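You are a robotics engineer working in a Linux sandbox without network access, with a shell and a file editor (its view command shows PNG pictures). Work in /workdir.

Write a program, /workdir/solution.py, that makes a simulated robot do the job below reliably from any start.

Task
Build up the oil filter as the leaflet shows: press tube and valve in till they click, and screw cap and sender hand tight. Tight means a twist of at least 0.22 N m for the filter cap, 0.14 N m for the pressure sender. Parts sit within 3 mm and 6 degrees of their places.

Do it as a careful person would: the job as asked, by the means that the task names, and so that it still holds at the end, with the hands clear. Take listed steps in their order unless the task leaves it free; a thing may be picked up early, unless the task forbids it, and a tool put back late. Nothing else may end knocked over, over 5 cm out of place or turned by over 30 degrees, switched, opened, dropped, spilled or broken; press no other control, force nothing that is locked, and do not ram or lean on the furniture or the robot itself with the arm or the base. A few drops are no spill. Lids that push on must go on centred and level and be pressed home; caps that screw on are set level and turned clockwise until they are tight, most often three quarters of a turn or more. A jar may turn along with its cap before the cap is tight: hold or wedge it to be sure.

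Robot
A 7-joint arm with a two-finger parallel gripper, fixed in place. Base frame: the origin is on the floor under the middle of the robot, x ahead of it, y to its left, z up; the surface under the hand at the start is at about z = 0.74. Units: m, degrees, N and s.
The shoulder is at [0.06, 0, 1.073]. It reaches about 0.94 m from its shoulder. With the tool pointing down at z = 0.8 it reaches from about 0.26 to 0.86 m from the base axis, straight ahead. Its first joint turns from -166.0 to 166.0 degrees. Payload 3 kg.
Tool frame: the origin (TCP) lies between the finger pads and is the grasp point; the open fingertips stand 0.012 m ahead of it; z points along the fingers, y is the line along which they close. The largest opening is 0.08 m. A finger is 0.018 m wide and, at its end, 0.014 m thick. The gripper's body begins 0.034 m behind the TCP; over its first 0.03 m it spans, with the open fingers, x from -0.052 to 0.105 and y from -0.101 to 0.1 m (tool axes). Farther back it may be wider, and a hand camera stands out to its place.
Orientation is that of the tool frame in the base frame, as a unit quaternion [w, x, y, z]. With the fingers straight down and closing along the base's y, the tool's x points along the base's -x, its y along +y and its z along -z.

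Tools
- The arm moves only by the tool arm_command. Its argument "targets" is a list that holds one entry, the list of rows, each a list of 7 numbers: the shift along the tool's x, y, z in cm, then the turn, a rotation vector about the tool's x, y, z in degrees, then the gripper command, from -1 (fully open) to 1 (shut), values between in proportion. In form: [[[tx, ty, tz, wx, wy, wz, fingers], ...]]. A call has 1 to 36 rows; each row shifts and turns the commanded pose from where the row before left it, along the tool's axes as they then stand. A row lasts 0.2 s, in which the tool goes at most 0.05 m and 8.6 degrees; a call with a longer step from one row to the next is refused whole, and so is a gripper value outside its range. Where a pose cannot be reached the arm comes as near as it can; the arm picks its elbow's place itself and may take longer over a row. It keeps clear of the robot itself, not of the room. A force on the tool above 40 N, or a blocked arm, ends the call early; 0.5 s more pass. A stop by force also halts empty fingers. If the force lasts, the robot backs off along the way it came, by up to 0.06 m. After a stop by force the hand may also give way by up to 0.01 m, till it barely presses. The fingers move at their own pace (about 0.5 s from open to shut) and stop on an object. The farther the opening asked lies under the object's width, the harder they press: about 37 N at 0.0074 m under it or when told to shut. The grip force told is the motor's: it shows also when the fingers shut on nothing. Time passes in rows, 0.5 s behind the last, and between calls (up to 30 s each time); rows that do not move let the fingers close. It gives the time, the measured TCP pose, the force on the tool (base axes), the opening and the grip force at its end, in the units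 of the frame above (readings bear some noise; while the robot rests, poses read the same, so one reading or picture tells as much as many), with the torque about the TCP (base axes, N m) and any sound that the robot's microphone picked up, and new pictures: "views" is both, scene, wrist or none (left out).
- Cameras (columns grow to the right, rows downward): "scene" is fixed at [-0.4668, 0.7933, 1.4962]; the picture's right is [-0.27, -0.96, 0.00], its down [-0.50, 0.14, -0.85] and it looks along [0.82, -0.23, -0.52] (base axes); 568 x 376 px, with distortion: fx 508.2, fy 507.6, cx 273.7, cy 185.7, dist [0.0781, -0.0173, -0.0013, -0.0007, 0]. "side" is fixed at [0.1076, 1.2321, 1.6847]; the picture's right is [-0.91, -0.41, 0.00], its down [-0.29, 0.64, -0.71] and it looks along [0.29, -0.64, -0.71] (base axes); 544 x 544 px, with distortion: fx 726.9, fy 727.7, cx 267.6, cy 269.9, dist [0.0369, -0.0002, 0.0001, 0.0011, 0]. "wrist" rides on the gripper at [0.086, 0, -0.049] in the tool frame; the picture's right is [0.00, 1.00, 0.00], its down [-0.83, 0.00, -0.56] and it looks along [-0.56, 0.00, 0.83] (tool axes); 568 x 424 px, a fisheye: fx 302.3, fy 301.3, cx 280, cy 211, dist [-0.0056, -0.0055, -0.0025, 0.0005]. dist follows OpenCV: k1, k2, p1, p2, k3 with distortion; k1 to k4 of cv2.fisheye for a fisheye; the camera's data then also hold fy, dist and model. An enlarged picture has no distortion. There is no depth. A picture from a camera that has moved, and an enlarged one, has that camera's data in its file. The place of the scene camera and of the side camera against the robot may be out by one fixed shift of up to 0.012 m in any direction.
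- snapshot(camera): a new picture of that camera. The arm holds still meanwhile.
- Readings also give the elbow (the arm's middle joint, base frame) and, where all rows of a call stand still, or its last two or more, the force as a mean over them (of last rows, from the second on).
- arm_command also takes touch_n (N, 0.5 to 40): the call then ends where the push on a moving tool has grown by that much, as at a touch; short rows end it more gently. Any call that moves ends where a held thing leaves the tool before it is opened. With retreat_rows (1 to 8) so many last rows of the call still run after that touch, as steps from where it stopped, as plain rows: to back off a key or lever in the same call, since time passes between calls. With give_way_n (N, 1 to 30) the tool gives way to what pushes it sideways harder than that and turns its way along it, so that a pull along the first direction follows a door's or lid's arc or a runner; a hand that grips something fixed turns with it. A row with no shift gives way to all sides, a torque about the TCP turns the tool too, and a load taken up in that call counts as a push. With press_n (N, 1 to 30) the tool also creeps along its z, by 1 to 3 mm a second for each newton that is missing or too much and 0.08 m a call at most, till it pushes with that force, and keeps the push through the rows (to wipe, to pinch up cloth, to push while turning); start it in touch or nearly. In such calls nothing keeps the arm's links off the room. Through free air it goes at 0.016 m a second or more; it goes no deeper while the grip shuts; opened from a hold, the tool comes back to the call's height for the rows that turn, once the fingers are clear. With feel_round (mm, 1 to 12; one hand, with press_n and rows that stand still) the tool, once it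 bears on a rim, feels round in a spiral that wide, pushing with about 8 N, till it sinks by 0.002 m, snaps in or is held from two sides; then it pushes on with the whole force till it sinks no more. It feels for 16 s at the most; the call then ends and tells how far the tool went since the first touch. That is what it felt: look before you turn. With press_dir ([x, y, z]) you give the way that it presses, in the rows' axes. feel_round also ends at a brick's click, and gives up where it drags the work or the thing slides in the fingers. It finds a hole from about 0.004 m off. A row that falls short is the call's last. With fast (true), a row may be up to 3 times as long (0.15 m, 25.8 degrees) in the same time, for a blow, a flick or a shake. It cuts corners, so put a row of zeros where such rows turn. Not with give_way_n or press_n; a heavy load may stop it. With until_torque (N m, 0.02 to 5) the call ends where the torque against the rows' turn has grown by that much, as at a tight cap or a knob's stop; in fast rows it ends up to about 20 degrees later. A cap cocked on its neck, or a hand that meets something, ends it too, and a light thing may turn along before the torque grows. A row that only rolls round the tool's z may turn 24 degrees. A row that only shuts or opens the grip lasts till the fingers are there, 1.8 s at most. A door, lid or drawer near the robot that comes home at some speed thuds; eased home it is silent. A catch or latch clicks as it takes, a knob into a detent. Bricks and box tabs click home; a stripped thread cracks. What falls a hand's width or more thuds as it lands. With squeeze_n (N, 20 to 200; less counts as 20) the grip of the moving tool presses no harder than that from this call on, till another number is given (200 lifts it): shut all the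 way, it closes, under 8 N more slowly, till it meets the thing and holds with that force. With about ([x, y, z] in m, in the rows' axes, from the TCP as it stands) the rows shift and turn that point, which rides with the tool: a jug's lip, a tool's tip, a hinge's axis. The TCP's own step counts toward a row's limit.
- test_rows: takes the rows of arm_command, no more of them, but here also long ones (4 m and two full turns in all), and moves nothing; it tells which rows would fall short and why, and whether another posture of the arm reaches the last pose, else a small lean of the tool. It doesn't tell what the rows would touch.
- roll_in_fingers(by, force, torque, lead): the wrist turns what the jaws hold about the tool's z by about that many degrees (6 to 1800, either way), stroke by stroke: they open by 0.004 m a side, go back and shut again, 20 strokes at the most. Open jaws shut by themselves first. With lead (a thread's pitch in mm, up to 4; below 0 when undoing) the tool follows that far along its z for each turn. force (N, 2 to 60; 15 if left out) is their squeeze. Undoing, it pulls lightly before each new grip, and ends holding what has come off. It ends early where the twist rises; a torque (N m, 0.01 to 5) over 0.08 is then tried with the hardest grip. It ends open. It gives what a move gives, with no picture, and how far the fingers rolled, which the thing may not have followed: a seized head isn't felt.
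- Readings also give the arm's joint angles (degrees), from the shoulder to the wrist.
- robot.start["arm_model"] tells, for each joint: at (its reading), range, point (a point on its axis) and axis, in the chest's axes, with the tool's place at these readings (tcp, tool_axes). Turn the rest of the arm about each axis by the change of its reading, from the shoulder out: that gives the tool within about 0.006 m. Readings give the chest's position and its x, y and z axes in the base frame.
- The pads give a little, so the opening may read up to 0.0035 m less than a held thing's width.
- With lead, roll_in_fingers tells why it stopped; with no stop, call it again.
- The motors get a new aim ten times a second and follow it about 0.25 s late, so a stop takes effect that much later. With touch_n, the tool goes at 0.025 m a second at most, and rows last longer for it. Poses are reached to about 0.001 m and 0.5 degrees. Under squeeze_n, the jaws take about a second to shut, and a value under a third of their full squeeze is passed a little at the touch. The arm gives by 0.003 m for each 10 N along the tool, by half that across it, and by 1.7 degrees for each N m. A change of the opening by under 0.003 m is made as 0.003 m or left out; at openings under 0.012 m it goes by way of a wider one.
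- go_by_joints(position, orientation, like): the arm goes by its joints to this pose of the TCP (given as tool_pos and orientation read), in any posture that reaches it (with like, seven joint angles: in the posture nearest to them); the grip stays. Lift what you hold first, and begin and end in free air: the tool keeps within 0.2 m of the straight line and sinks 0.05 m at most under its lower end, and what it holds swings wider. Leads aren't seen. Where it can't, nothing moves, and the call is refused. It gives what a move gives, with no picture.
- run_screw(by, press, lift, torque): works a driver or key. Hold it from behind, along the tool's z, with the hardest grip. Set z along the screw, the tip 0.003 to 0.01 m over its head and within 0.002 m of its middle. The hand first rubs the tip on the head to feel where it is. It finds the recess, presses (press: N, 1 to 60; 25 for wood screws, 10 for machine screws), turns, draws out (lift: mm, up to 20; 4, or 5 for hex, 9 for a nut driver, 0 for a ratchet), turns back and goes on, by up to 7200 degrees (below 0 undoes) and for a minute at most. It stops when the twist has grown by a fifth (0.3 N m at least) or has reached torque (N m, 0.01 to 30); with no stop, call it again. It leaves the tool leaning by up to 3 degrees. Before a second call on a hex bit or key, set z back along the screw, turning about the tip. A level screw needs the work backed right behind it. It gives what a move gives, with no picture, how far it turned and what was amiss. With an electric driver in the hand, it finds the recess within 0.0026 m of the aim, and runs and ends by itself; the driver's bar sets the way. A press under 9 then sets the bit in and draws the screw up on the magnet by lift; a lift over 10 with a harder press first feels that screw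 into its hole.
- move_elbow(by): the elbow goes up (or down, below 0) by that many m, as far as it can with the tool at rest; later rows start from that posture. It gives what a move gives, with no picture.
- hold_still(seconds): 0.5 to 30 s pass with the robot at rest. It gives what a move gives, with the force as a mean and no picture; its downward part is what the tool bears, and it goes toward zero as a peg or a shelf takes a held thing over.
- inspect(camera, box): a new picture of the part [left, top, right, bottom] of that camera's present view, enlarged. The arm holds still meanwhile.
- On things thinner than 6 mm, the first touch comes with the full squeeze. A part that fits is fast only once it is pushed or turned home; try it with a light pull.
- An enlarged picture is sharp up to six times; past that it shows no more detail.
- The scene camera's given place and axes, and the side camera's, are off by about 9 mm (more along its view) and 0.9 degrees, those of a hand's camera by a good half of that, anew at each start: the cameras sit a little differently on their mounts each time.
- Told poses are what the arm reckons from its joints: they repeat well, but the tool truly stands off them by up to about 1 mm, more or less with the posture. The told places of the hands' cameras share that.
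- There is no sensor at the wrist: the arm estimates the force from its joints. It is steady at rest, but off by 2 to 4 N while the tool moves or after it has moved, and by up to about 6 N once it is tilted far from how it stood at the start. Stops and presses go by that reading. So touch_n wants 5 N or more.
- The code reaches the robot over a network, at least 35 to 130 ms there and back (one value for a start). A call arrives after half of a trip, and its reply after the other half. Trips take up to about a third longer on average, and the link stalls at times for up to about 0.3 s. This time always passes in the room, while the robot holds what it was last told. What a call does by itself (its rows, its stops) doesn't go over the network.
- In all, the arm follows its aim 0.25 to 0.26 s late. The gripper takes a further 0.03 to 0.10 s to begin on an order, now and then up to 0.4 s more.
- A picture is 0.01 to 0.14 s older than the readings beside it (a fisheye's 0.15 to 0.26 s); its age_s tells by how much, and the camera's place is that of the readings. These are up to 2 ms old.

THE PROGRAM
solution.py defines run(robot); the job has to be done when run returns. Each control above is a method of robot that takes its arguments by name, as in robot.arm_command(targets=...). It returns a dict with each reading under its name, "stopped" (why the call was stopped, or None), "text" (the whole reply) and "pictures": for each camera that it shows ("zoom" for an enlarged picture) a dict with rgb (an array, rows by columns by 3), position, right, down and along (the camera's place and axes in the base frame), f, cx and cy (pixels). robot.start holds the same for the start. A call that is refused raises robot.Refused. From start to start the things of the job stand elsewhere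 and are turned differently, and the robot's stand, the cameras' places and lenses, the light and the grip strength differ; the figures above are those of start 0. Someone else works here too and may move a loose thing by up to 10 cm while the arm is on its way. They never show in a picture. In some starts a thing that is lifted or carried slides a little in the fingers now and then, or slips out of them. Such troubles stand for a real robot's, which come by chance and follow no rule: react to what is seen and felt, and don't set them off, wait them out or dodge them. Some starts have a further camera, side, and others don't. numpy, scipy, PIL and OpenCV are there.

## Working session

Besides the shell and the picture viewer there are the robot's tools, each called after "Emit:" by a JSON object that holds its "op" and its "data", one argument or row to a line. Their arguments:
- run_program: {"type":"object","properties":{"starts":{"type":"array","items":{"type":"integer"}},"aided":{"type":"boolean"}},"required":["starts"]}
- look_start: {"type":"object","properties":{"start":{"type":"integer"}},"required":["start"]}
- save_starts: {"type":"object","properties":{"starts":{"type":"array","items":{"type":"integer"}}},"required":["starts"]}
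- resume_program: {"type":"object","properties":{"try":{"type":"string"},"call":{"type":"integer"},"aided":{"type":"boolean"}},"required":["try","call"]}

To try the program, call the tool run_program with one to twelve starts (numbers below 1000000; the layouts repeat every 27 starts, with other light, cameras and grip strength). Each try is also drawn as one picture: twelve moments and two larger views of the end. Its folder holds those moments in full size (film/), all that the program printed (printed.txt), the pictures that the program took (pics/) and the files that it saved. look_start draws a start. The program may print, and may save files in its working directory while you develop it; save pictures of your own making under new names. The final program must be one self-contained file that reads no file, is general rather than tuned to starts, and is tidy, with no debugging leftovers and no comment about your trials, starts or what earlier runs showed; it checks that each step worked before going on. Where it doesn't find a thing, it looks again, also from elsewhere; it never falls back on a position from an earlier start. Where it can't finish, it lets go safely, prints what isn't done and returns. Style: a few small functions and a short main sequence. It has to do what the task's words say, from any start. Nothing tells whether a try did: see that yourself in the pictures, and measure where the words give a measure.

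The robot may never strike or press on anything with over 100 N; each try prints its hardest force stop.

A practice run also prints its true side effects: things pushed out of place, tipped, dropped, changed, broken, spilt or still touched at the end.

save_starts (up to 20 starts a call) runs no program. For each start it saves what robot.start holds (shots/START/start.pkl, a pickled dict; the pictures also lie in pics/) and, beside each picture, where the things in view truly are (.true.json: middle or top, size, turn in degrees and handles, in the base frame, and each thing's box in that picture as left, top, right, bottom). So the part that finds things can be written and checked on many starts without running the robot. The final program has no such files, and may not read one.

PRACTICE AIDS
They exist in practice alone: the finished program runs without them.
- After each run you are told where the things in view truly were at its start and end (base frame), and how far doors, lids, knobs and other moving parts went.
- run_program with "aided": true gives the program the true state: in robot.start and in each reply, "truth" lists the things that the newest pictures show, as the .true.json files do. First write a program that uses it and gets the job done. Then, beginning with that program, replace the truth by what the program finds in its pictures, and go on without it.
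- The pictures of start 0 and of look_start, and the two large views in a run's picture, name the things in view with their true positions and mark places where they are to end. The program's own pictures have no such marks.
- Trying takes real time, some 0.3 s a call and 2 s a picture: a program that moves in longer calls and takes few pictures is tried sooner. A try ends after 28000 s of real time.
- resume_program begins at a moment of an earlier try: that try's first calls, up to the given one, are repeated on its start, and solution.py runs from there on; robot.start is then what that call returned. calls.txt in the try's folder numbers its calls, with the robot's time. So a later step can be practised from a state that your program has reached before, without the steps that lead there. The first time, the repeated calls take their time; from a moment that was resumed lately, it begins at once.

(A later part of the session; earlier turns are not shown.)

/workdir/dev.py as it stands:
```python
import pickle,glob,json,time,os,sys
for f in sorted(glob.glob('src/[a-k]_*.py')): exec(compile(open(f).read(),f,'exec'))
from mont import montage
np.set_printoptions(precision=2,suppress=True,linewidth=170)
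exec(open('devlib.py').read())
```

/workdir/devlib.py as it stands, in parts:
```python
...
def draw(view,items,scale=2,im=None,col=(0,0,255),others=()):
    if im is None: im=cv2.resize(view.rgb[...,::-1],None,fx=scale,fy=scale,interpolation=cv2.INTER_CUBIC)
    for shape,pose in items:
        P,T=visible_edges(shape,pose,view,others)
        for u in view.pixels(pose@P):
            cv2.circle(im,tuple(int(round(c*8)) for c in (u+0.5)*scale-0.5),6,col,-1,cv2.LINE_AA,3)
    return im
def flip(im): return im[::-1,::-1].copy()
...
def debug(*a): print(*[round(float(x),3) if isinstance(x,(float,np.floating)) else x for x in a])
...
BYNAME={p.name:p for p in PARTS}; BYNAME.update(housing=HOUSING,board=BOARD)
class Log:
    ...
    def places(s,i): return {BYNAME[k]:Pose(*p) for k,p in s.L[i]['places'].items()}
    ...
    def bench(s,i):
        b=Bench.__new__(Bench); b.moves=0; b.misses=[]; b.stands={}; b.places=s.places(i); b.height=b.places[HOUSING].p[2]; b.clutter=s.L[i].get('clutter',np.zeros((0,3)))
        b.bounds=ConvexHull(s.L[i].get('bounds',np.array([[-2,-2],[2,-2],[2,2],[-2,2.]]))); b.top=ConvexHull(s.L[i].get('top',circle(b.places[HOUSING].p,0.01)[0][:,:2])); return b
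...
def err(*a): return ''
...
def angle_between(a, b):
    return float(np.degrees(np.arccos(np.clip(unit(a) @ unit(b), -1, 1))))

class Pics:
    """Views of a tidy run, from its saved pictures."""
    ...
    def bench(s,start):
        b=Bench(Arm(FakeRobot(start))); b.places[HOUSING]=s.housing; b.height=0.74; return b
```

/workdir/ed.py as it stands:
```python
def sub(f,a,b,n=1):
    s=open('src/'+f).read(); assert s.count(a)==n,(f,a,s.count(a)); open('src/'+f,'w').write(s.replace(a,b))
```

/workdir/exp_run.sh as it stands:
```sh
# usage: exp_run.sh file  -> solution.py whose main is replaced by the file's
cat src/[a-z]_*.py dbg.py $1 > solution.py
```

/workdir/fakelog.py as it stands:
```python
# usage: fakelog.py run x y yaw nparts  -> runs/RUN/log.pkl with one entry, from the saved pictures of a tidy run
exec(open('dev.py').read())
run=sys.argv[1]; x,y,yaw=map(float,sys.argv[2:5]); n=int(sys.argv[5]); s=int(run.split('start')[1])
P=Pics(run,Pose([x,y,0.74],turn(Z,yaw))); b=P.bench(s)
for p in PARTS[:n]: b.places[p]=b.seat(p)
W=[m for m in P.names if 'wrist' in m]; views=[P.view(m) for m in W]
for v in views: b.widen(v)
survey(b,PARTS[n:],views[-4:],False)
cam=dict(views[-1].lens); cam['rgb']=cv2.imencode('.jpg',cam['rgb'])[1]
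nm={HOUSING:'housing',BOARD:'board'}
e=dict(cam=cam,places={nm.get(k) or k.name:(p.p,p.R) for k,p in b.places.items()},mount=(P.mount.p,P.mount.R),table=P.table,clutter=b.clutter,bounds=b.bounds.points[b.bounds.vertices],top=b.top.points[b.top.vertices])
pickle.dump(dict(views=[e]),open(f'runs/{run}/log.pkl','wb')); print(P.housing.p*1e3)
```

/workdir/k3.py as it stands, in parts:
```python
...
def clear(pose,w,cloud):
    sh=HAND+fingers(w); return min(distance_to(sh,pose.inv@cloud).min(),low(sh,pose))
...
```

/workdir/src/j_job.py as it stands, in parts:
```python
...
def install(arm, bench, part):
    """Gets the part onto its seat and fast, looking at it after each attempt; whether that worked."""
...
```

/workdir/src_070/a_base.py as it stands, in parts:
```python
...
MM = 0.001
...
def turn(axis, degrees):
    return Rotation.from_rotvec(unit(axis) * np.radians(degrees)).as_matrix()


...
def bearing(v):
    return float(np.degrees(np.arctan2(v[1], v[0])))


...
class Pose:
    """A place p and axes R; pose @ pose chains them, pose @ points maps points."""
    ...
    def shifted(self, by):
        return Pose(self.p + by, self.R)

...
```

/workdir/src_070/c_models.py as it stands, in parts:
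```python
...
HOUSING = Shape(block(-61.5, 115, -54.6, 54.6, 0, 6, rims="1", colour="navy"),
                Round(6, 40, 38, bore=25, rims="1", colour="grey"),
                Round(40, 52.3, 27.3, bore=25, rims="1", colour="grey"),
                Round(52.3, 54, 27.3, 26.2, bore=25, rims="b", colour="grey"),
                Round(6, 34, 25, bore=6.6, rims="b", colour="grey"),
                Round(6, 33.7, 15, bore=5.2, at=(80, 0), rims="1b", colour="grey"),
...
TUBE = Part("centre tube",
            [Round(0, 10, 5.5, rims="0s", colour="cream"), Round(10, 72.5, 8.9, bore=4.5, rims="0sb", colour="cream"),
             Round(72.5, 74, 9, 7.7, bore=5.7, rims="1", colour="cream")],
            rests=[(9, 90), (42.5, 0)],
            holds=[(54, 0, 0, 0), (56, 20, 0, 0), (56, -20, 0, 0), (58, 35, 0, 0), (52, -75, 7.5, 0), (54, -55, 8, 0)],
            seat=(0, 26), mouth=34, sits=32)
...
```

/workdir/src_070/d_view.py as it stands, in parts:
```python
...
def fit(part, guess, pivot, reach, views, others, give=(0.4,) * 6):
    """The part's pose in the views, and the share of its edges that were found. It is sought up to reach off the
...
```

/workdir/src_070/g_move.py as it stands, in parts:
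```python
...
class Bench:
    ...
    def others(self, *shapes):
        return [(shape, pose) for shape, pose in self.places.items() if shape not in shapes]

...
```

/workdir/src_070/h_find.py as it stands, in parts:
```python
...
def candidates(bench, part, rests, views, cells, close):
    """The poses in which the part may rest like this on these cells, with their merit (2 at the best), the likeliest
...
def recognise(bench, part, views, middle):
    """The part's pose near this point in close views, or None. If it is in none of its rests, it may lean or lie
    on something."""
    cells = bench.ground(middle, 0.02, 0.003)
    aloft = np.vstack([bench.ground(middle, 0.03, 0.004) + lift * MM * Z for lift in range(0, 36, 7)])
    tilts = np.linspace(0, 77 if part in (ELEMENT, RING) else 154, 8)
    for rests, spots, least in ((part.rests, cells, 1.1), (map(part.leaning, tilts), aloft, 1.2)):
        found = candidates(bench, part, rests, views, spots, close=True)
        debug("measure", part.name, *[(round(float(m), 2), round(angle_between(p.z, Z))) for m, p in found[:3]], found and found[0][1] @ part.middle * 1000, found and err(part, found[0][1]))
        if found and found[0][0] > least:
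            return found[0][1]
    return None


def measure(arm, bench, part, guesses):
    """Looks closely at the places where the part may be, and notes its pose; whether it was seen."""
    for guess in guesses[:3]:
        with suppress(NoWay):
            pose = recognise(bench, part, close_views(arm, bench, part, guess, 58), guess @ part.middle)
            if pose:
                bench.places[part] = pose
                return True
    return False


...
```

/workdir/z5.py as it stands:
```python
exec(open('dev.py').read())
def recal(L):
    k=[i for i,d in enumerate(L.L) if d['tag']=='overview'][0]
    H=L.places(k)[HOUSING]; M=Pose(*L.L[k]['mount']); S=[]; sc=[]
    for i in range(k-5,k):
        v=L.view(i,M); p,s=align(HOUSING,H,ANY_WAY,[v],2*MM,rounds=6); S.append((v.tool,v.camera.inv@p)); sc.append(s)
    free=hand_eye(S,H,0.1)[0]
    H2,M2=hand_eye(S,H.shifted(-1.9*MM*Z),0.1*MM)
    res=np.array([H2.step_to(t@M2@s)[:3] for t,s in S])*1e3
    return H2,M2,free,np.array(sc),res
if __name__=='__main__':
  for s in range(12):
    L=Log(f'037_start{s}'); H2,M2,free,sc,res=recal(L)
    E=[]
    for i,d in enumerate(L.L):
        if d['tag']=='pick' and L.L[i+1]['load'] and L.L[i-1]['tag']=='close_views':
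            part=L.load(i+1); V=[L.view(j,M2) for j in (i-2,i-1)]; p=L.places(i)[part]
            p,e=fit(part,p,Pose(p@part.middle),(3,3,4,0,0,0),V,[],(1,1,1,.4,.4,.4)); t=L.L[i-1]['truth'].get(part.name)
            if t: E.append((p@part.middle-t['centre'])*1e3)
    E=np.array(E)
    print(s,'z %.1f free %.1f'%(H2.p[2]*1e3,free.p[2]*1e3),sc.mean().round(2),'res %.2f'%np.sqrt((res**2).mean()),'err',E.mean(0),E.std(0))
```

View /workdir/v/a.png

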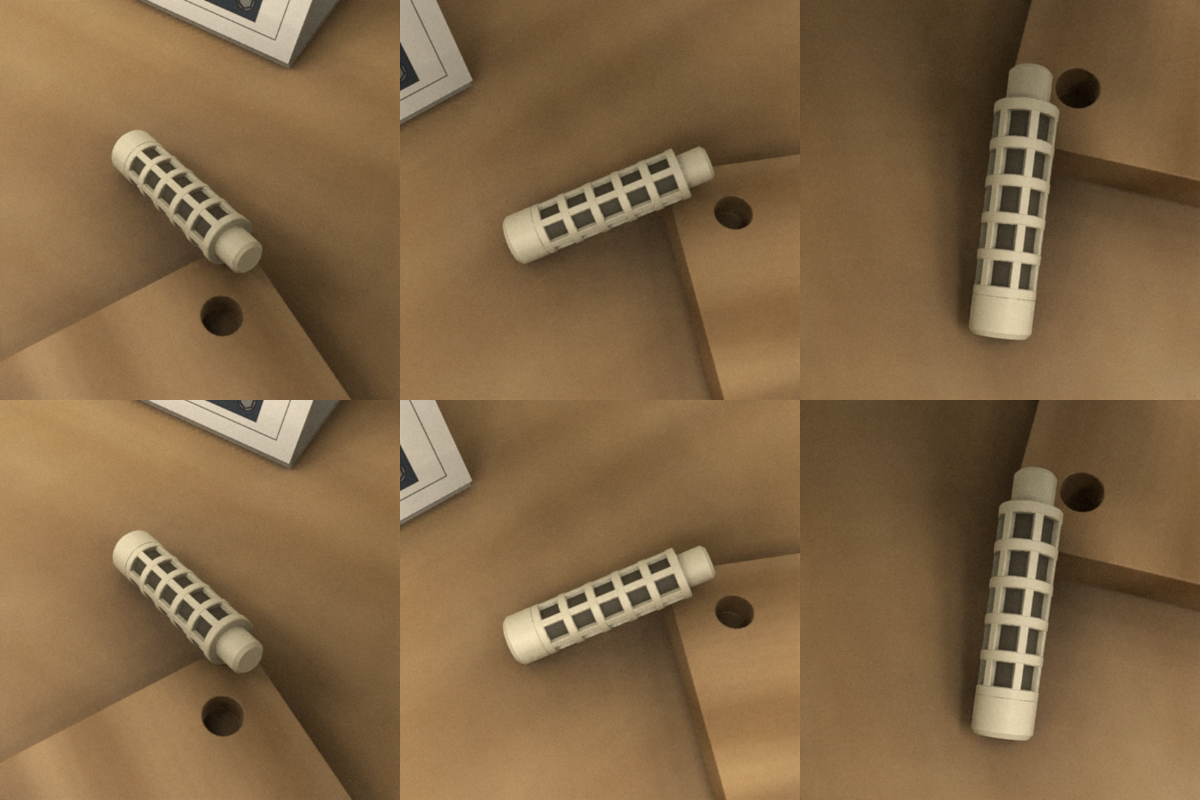

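```bash
cd /workdir && python fakelog.py 071_start640 0.406 0.598 -45 0 2>&1 | cut -c1-200; grep -n "^def candidates" -A36 src/h_find.py; cat > x29.py <<'E'
exec(open('dev.py').read())
P=Pics('071_start640',Pose([0.406,0.598,0.74],turn(Z,-45)))
b=Log('071_start640').bench(0); b.places.pop(TUBE,None)
ims=[]
for a,c,h in ((180,182,190),(184,186,190),(423,425,432),(427,429,432)):
    V=[P.view(a),P.view(c)]; pose=recognise(b,TUBE,V,np.array([0.641,0.531,0.75]))
    if pose is None: print('none'); continue
    view=P.view(h)
    seen, edges = fit(TUBE, pose, Pose(pose.p), (3, 3, 0, 0, 0, 0), [view], b.others(TUBE), (1, 1, 0, 0, 0, 0))
    print(pose@TUBE.middle*1e3,angle_between(pose.z,Z),bearing(pose.z),'hover',edges,(seen.p-pose.p)*1e3)
    ims.append(np.hstack([cv2.resize(flip(draw(v,[(TUBE,pose)],1)),(330,330)) for v in V+[view]]))
cv2.imwrite('v/a.png',np.vstack(ims[:3]))
E
python x29.py | cut -c1-200
```

```text
survey filter cap (1.46, 90, array([351., 512., 773.])) (1.15, 90, array([347., 528., 773.]))
survey filter element (1.78, 0, array([401., 753., 771.])) (1.03, 90, array([401., 744., 763.]))
survey centre tube (1.61, 90, array([648., 532., 749.])) (1.57, 90, array([648., 532., 749.]))
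survey sealing ring (1.75, 0, array([552., 439., 766.]))
survey pressure sender (1.47, 96, array([171., 553., 751.])) (0.96, 96, array([175., 570., 751.]))
survey bypass valve (1.35, 90, array([407., 357., 751.])) (1.13, 0, array([406., 355., 751.]))
board [0.92, 0.92, 0.67, 0.6, 0.55, 0.52] 13.952
[406.72 596.68 740.  ]
110:def candidates(bench, part, rests, views, cells, close):
111-    """The poses in which the part may rest like this on these cells, with their merit (2 at the best), the likeliest
112-    first. In close views its tilt and height are fitted too."""
113-    found, others = [], bench.others(part)
114-    for other, place in bench.others(part, HOUSING, BOARD) * (not close):
115-        cells = cells[other.distance(place.inv @ (cells + 0.01 * Z)) > 4 * MM]
116-    if BOARD in bench.places:
117-        cells = np.vstack([cells, cells[bench.under(BOARD, cells)] + BOARD.pieces[0].z1 * Z])
118-    sectors = np.arange(0, 360, 15).reshape(4 if close else 2, -1)
119-    guesses = [entry for rest in rests for yaws in ([[0]] if abs(rest.z[2]) > 0.99 else sectors)
120-               for entry in scan(part, rest, yaws, cells, views, 1 if close else 2)]
121-    for colours, guess in sorted(guesses, key=first, reverse=True)[:8]:
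122-        sunk = [other.distance(place.inv @ guess @ part.skin) < -1.5 * MM for other, place in others if other != BOARD]
123-        if colours > max(0.15, 0.5 * max(score for score, _ in guesses)) and np.any(sunk, axis=0).mean() < 0.15:
124-            pivot = Pose(guess @ part.middle, turn(Z, bearing(guess.z)))
125-            angles = (8, 8, 0) if abs(guess.z[2]) > 0.9 else (0, 14, 4)
126-            pose, edges = fit(part, guess, pivot, (3, 3, 0, 0, 0, angles[2]), views, others, (1, 1, 0, 0, 0, 1))
127-            found.append((colours + edges, pose))
128-            if close:
129-                pose, edges = fit(part, guess, pivot, (3, 3, 4, *angles), views, others, (1, 1, 0.4, 0.4, 0.4, 1))
130-                found.append((max(colours, likeness(part, pose, np.zeros((1, 3)), views, 250)[0]) + edges - 0.1, pose))
131-    return sorted(found, key=first, reverse=True)
132-
133-
134-def place_board(bench, views):
135-    """Finds how the board is turned under the ring."""
136-    middle = bench.places[RING].p * [1, 1, 0] + bench.height * Z
137-    ways = np.diag([0.003, 0.003, 0, 0, 0, 0.15])[[0, 1, 5]]
138-    nearest = min(views, key=lambda view: np.linalg.norm(view.camera.p - middle))
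139-    fits = [align(BOARD, Pose(middle, turn(Z, yaw)), ways, [nearest], 4 * MM, rounds=3) for yaw in range(0, 360, 12)]
140-    bench.places[BOARD] = align(BOARD, max(fits, key=itemgetter(1))[0], ways, views, 2 * MM, rounds=3)[0]
141-    debug("board", sorted([round(float(f[1]), 2) for f in fits])[::-1][:6], bearing(bench.places[BOARD].R[:, 0]))
142-
143-
144-def map_clutter(bench, views):
145-    """Points on whatever else is on the table. What hides a long stretch of it is a leaflet that leans back;
146-    the rest counts as low."""
measure centre tube (1.26, 90) (1.26, 96) (1.21, 90) [645.42 530.8  749.  ] 
[645.42 530.8  749.  ] 89.99595453949483 118.65378162981239 hover 0.4857142857142857 [-0.65  0.33  0.  ]
measure centre tube (1.17, 90) (1.17, 90) (1.14, 93) [645.78 531.42 749.  ] 
[645.78 531.42 749.  ] 90.00354433285739 120.38164525351246 hover 0.46808510638297873 [0.1  0.21 0.  ]
measure centre tube (1.29, 90) (1.21, 90) (1.2, 85) [645.99 530.56 748.85] 
[645.99 530.56 748.85] 90.22922878347929 118.40603296445501 hover 0.4748201438848921 [-2.52 -0.11  0.  ]
measure centre tube (1.11, 90) (1.09, 90) (1.07, 93) [646.24 531.49 749.04] 
[646.24 531.49 749.04] 89.93621428181494 119.29963057088025 hover 0.41007194244604317 [-2.99 -0.92  0.  ]
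```

View /workdir/v/a.png

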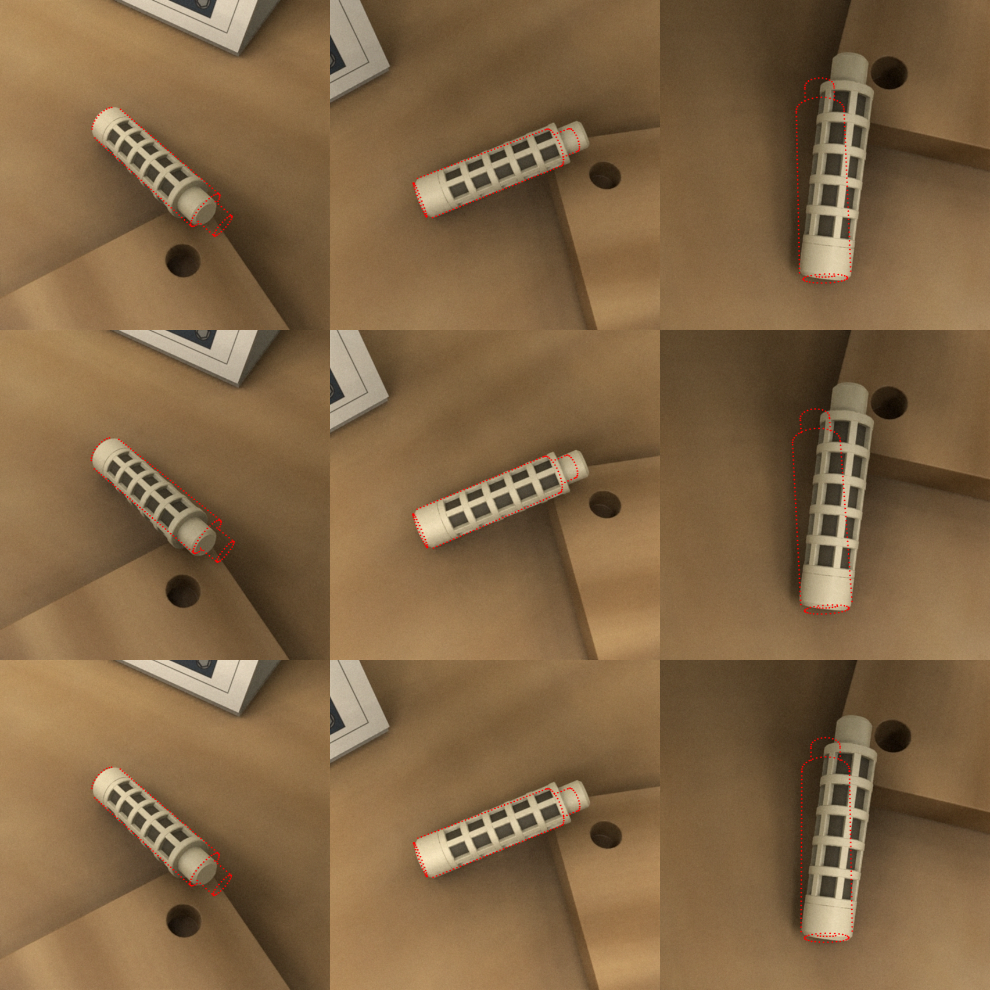

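```bash
cd /workdir && python - <<'E'
from ed import sub
s=open('src/h_find.py').read()
a=s.index('    for rests, spots, least in ((part.rests, cells, 1.1)'); b=s.index('def measure(arm')
s=s[:a]+'''    best = (1.1, None)
    for rests, spots, doubt in ((part.rests, cells, 0), (map(part.leaning, tilts), aloft, 0.1)):
        if best[0] < SURE:
            found = candidates(bench, part, rests, views, spots, close=True)
            debug("measure", part.name, *[(round(float(m), 2), round(angle_between(p.z, Z))) for m, p in found[:3]], found and found[0][1] @ part.middle * 1000, found and err(part, found[0][1]))
            best = max([best] + [(merit - doubt, pose) for merit, pose in found], key=first)
    return best[1]


'''+s[b:]
s=s.replace('SURE','1.5')
open('src/h_find.py','w').write(s)
E
python x29.py | cut -c1-200; python - <<'E'
import glob,re,collections,numpy as np
M=collections.defaultdict(list)
for f in glob.glob('/workdir/runs/0[45]*/debug.txt'):
    for m in re.finditer(r'\[pic (\d+) close_views\]measure ([a-z ]+) \(([\d.]+), (\d+)\)',open(f).read()):
        if float(m[3])>1.1: M[m[2]].append(float(m[3]))
for k,v in M.items(): print(k,len(v),np.percentile(v,[0,5,10,25,50,75,100]).round(2))
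E
```

```text
measure centre tube (1.26, 90) (1.26, 96) (1.21, 90) [645.42 530.8  749.  ] 
measure centre tube (1.45, 107) (1.36, 110) (1.26, 88) [641.17 529.48 758.03] 
[641.17 529.48 758.03] 106.81652181810081 110.33905639962582 hover 0.8897058823529411 [-0.63 -0.37  0.  ]
measure centre tube (1.17, 90) (1.17, 90) (1.14, 93) [645.78 531.42 749.  ] 
measure centre tube (1.45, 110) (1.42, 107) (1.26, 99) [639.38 529.81 760.59] 
[639.38 529.81 760.59] 110.00977435451233 108.62175717667122 hover 0.5703703703703704 [0.58 0.8  0.  ]
measure centre tube (1.29, 90) (1.21, 90) (1.2, 85) [645.99 530.56 748.85] 
measure centre tube (1.44, 106) (1.31, 110) (1.27, 99) [642.02 529.15 757.41] 
[642.02 529.15 757.41] 106.37184185622813 110.51768339036714 hover 0.9264705882352942 [-0.86  0.33  0.  ]
measure centre tube (1.11, 90) (1.09, 90) (1.07, 93) [646.24 531.49 749.04] 
measure centre tube (1.44, 110) (1.37, 107) (1.17, 88) [640.55 529.53 760.6 ] 
[640.55 529.53 760.6 ] 109.9982248033556 108.5657844540213 hover 0.5220588235294118 [-0.04  2.2   0.  ]
centre tube 99 [1.3  1.37 1.41 1.46 1.52 1.57 1.66]
pressure sender 93 [1.45 1.52 1.57 1.65 1.72 1.76 1.83]
filter cap 86 [1.11 1.13 1.17 1.23 1.29 1.38 1.56]
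bypass valve 264 [1.3  1.49 1.55 1.63 1.7  1.82 1.87]
filter element 51 [1.31 1.4  1.43 1.5  1.57 1.68 1.82]
sealing ring 33 [1.63 1.71 1.72 1.8  1.84 1.87 1.92]
```

```bash
cd /workdir && grep -n "candidates(" src/*.py && python - <<'E'
from ed import sub
sub('h_find.py','''            pose, edges = fit(part, guess, pivot, (3, 3, 0, 0, 0, angles[2]), views, others, (1, 1, 0, 0, 0, 1))
            found.append((colours + edges, pose))
''','''            if rests is part.rests or not close:
                pose, edges = fit(part, guess, pivot, (3, 3, 0, 0, 0, angles[2]), views, others, (1, 1, 0, 0, 0, 1))
                found.append((colours + edges, pose))
''')
s=open('src/h_find.py').read()
a=s.index('    best = (1.1, None)\n'); b=s.index('def measure(arm')
s=s[:a]+'''    best = (0, None)
    for rests, spots, least in ((part.rests, cells, 1.1), (map(part.leaning, tilts), aloft, 1.2)):
        if best[0] < 1.45:
            found = candidates(bench, part, rests, views, spots, close=True)
            debug("measure", part.name, *[(round(float(m), 2), round(angle_between(p.z, Z))) for m, p in found[:3]], found and found[0][1] @ part.middle * 1000, found and err(part, found[0][1]))
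            best = max([best] + [entry for entry in found if entry[0] > least], key=first)
    return best[1]


'''+s[b:]
s=s.replace('''or None. If it is in none of its rests, it may lean or lie
    on something."""''','''or None. Unless it is plainly in one of its rests, it may
    lean or lie on something."""''')
open('src/h_find.py','w').write(s)
E
python x29.py | cut -c1-200
cat > x30.py <<'E'
exec(open('dev.py').read())
import re,time
k=int(sys.argv[1]); lines=[]
def debug(*a): lines.append(a)
cases=[]
for f in sorted(glob.glob('runs/0[45]*/debug.txt')):
    d=os.path.dirname(f)
    if not os.path.exists(d+'/log.pkl'): continue
    for m in re.finditer(r'\[pic (\d+) close_views\]measure ([a-z ]+) \(([\d.]+), (\d+)\).*?\[ *([-\d.]+) +([-\d.]+) +([-\d.]+) *\]',open(f).read()):
        if 1.1<float(m[3])<1.45: cases.append((d,int(m[1]),m[2],np.array([float(m[i]) for i in (5,6,7)])*MM))
print(len(cases),flush=True)
for d,i,name,mid in cases[k::2]:
    L=Log(d); part=BYNAME[name]; b=L.bench(i); V=[L.view(i-1),L.view(i)]; lines.clear(); t=time.time()
    pose=recognise(b,part,V,mid)
    tops=[l[2] if len(l)>4 else None for l in lines]
    win=len(tops)>1 and tops[1] and tops[1][0]>max(1.2,tops[0][0])
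    print(d[5:],i,name,tops,'LEAN' if win else '',pose and np.round((pose@part.middle-mid)*1e3,1),round(time.time()-t),flush=True)
E
(OMP_NUM_THREADS=1 timeout 540 python x30.py 0 > /tmp/r0.txt 2>&1 & OMP_NUM_THREADS=1 timeout 540 python x30.py 1 > /tmp/r1.txt 2>&1; wait) ; cat /tmp/r0.txt /tmp/r1.txt | wc -l; head -1 /tmp/r0.txt; grep -h "LEAN\|Error" /tmp/r0.txt /tmp/r1.txt; tail -qn 4 /tmp/r0.txt /tmp/r1.txt
```

```text
src/h_find.py:110:def candidates(bench, part, rests, views, cells, close):
src/h_find.py:176:        entries = candidates(bench, part, part.rests[:2] + leans, views, cells, close=False)
src/h_find.py:212:            found = candidates(bench, part, rests, views, spots, close=True)
measure centre tube (1.26, 90) (1.26, 96) (1.21, 90) [645.42 530.8  749.  ] 
measure centre tube (1.45, 107) (1.25, 95) (1.16, 86) [641.17 529.48 758.03] 
[641.17 529.48 758.03] 106.81652181810081 110.33905639962582 hover 0.8897058823529411 [-0.63 -0.37  0.  ]
measure centre tube (1.17, 90) (1.17, 90) (1.14, 93) [645.78 531.42 749.  ] 
measure centre tube (1.42, 107) (1.26, 99) (1.13, 65) [641.18 529.7  757.49] 
[641.18 529.7  757.49] 106.7865817782188 110.57978935067885 hover 0.7851851851851852 [-0.54 -0.91  0.  ]
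measure centre tube (1.29, 90) (1.21, 90) (1.2, 85) [645.99 530.56 748.85] 
measure centre tube (1.44, 106) (1.27, 99) (1.13, 86) [642.02 529.15 757.41] 
[642.02 529.15 757.41] 106.37184185622813 110.51768339036714 hover 0.9264705882352942 [-0.86  0.33  0.  ]
measure centre tube (1.11, 90) (1.09, 90) (1.07, 93) [646.24 531.49 749.04] 
measure centre tube (1.37, 107) (1.15, 95) (1.1, 63) [641.44 529.53 759.1 ] 
[641.44 529.53 759.1 ] 107.12387187658321 110.2177700638521 hover 0.8686131386861314 [-0.8  1.2  0. ]
30
28
043_start34 12 filter cap [(1.28, 91), (1.29, 91)] LEAN [ 0. -0.  0.] 19
056_start507 61 filter cap [(1.3, 90), (1.3, 90)]  [-0.8 -0.1  1.5] 12
056_start508 70 filter cap [(1.54, 90)]  [ 0.  0. -0.] 6
057_start519 7 filter cap [(1.27, 90), (1.18, 90)]  [-0.2 -0.1 -0. ] 18
057_start519 15 filter cap [(1.24, 90), (1.15, 90)]  [-0.1 -0.   0.1] 12
056_start507 72 filter cap [(1.42, 90), (1.32, 90)]  [-0.   0.   0.1] 15
057_start519 5 filter cap [(1.29, 91), (1.25, 91)]  [ 0.1 -0.   0.2] 13
057_start519 13 filter cap [(1.14, 90), (1.04, 90)]  [-0.  0. -0.] 12
057_start519 22 filter cap [(1.4, 90), (1.32, 90)]  [-0.   0.1 -0.1] 11
```

```bash
cd /workdir && python - <<'E'
import os
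names=sorted(f for f in os.listdir('runs/071_start640/pics') if f.endswith('.png') and not f.startswith('000'))
calls=[l.split() for l in open('runs/071_start640/calls.txt') if 'inspect' in l or 'snapshot' in l]
print(len(names),len(calls),[(n,c[0]) for n,c in zip(names,calls) if n[:3] in('164','166','170')])
E
cat > /tmp/body.py <<'E'
    bench.places={HOUSING:bench.places[HOUSING].shifted(np.array([0,0.8,0])*MM)}
    print(install(arm, bench, TUBE))
E
python resume.py 071_start640 0 0 0.08 /tmp/body.py
```

```text
140 140 [('164_zoom.png', '137'), ('166_zoom.png', '139'), ('170_wrist.png', '142')]
```

Emit:
{"op": "resume_program", "data": {
  "try": "071_start640",
  "call": 139
}}

```text
start 640: the program ran to its end; ended at 530 s after 82 calls; force stops 0; side effects: none; picture: runs/072_start640/film.png
truly, at the start (base frame, m): filter element middle [0.4, 0.754, 0.771], turned 20.0 degrees; sealing ring middle [0.552, 0.44, 0.766], turned -76.0 degrees; centre tube middle [0.642, 0.487, 0.783], turned -76.0 degrees; bypass valve middle [0.508, 0.597, 0.751], turned -47.0 degrees; filter cap middle [0.35, 0.513, 0.773], turned -76.0 degrees; pressure sender middle [0.478, 0.667, 0.751], turned -71.0 degrees
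truly, at the end (base frame, m): filter element middle [0.4, 0.754, 0.771], turned 20.0 degrees; sealing ring middle [0.552, 0.44, 0.766], turned -76.0 degrees; centre tube middle [0.406, 0.598, 0.803], turned 104.0 degrees; bypass valve middle [0.407, 0.358, 0.751], turned 132.0 degrees; filter cap middle [0.35, 0.513, 0.773], turned -76.0 degrees; pressure sender middle [0.171, 0.553, 0.751], turned -19.0 degrees; parts board middle [0.59, 0.449, 0.752], turned -76.0 degrees; slim relay middle [0.123, 0.822, 0.763], turned -45.0 degrees; leaflet middle [0.634, 0.812, 0.873], turned -48.0 degrees; cube relay middle [0.163, 0.862, 0.763], turned -45.0 degrees; fuse puller middle [0.203, 0.902, 0.765], turned -45.0 degrees; relay carrier middle [0.145, 0.88, 0.748], turned -45.0 degrees; cube relay middle [0.087, 0.859, 0.763], turned -45.0 degrees; slim relay middle [0.126, 0.899, 0.763], turned -45.0 degrees; cube relay middle [0.166, 0.938, 0.763], turned -45.0 degrees
True
```

```bash
cd /workdir; d=$(ls -d runs/*_start640 | tail -1); echo $d; sed 's/  \[pic [0-9]* [a-z_]*\]//g' $d/debug.txt | grep -v "^survey" | cut -c1-170 | head -50
```

```text
runs/072_start640
===== centre tube set_in None t 1143.308
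board [0.93, 0.72, 0.65, 0.61, 0.58, 0.51] 14.248
measure centre tube (1.3, 90) (1.2, 90) (1.19, 89) [646.11 532.09 749.01] 
measure centre tube (1.37, 108) (1.23, 93) (1.11, 86) [641.83 530.5  758.1 ] 
measure centre tube (1.17, 90) (1.11, 96) (1.08, 90) [646.26 532.94 749.  ] 
measure centre tube (1.36, 107) (1.09, 92) (1.06, 47) [641.85 531.3  758.6 ] 
aside centre tube 18
aside centre tube [0.23 0.7  0.74] 180 0.812 (array([ 8.5,  0. , 37. ]), array([-1.,  0., -0.]), np.float64(0.017621098106406507))
aside centre tube [0.23 0.7  0.74] 120 0.812 (array([ 8.5,  0. , 37. ]), array([-1.,  0., -0.]), np.float64(0.017621098106406507))
hover 0.803 [ 0.5  -0.99  0.  ] 
grip 0.017 0.018 [0.17 0.44 0.18] [0.1 1.7 2.5]
measure centre tube (1.43, 90) (1.34, 89) (1.18, 92) [226.3  700.09 749.01] 
measure centre tube (1.36, 88) (1.17, 91) (1.05, 108) [225.66 699.34 750.91] 
plan 0.433 (12, 15, -24, 75)
hover 0.911 [-0.38  0.13  0.  ] 
grip 0.017 0.018 [ 0.63 -0.23  0.39] [-0.5  1.1  0.7]
load 0.777 [0.78 0.7 ] tool mm [ 1.75 -1.66  2.92] deg 2.379 housing 0.775 [0.21 0.89] 
load 0.814 [0.81 0.73] tool mm [-0.04  0.43  0.06] deg 0.376 housing 0.762 [-0.86  0.35] 
load 0.734 [0.73 0.65 0.49 0.51 0.47 0.41] tool mm [ 0.05  0.08 -0.13] deg 0.083 housing 0.856 [-1.02  0.1 ] 
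lowered 37.293 [ 0.8 -0.8  1. ] 1
  STOP stopped in row 6: it sank and bears again, or is held from two sides; the commanded pose is now the measured o t 511.9 [ 0.6 -0.3  1.1]
felt 28.355 [ 0.6 -0.3  1.1] stopped in row 6: it sank and bears again, or is held from two sides; the commanded pose is now the measured one [0.41 0.6  0.82]
 press 12 [-0.9 -3.4 11. ] [412.9 595.5 818.8] 1
 press 18 [-2.2 -5.6 17.6] [413.  595.5 818.6] 1
  HEARD snap t 517.2
 press 24 [-2.9 -9.8 24.6] [413.7 594.6 817.8] 0
released [ 0.3 -1.6 -0.1] [-0.7  0.8 -0.9]
seat centre tube 0.832 0.563 [0.2  0.86 0.05] 0.303  -110.42
done [1.07 0.09]
time 1614.592
```

```bash
cd /workdir && python final.py && cp solution.py solution_073.py && rm -rf src_073 && cp -r src src_073 && grep -c "debug\|truth\|pickle" solution.py; diff solution_070.py solution.py
```

```text
unused var edges eye
undefined set()
1677 lines
0
1072,1073c1072,1074
<             pose, edges = fit(part, guess, pivot, (3, 3, 0, 0, 0, angles[2]), views, others, (1, 1, 0, 0, 0, 1))
<             found.append((colours + edges, pose))
---
>             if rests is part.rests or not close:
>                 pose, edges = fit(part, guess, pivot, (3, 3, 0, 0, 0, angles[2]), views, others, (1, 1, 0, 0, 0, 1))
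>                 found.append((colours + edges, pose))
1148,1149c1149,1150
<     """The part's pose near this point in close views, or None. If it is in none of its rests, it may lean or lie
<     on something."""
---
>     """The part's pose near this point in close views, or None. Unless it is plainly in one of its rests, it may
>     lean or lie on something."""
1152a1154
>     best = (0, None)
1154,1157c1156,1159
<         found = candidates(bench, part, rests, views, spots, close=True)
<         if found and found[0][0] > least:
<             return found[0][1]
<     return None
---
>         if best[0] < 1.45:
>             found = candidates(bench, part, rests, views, spots, close=True)
>             best = max([best] + [entry for entry in found if entry[0] > least], key=first)
>     return best[1]
```

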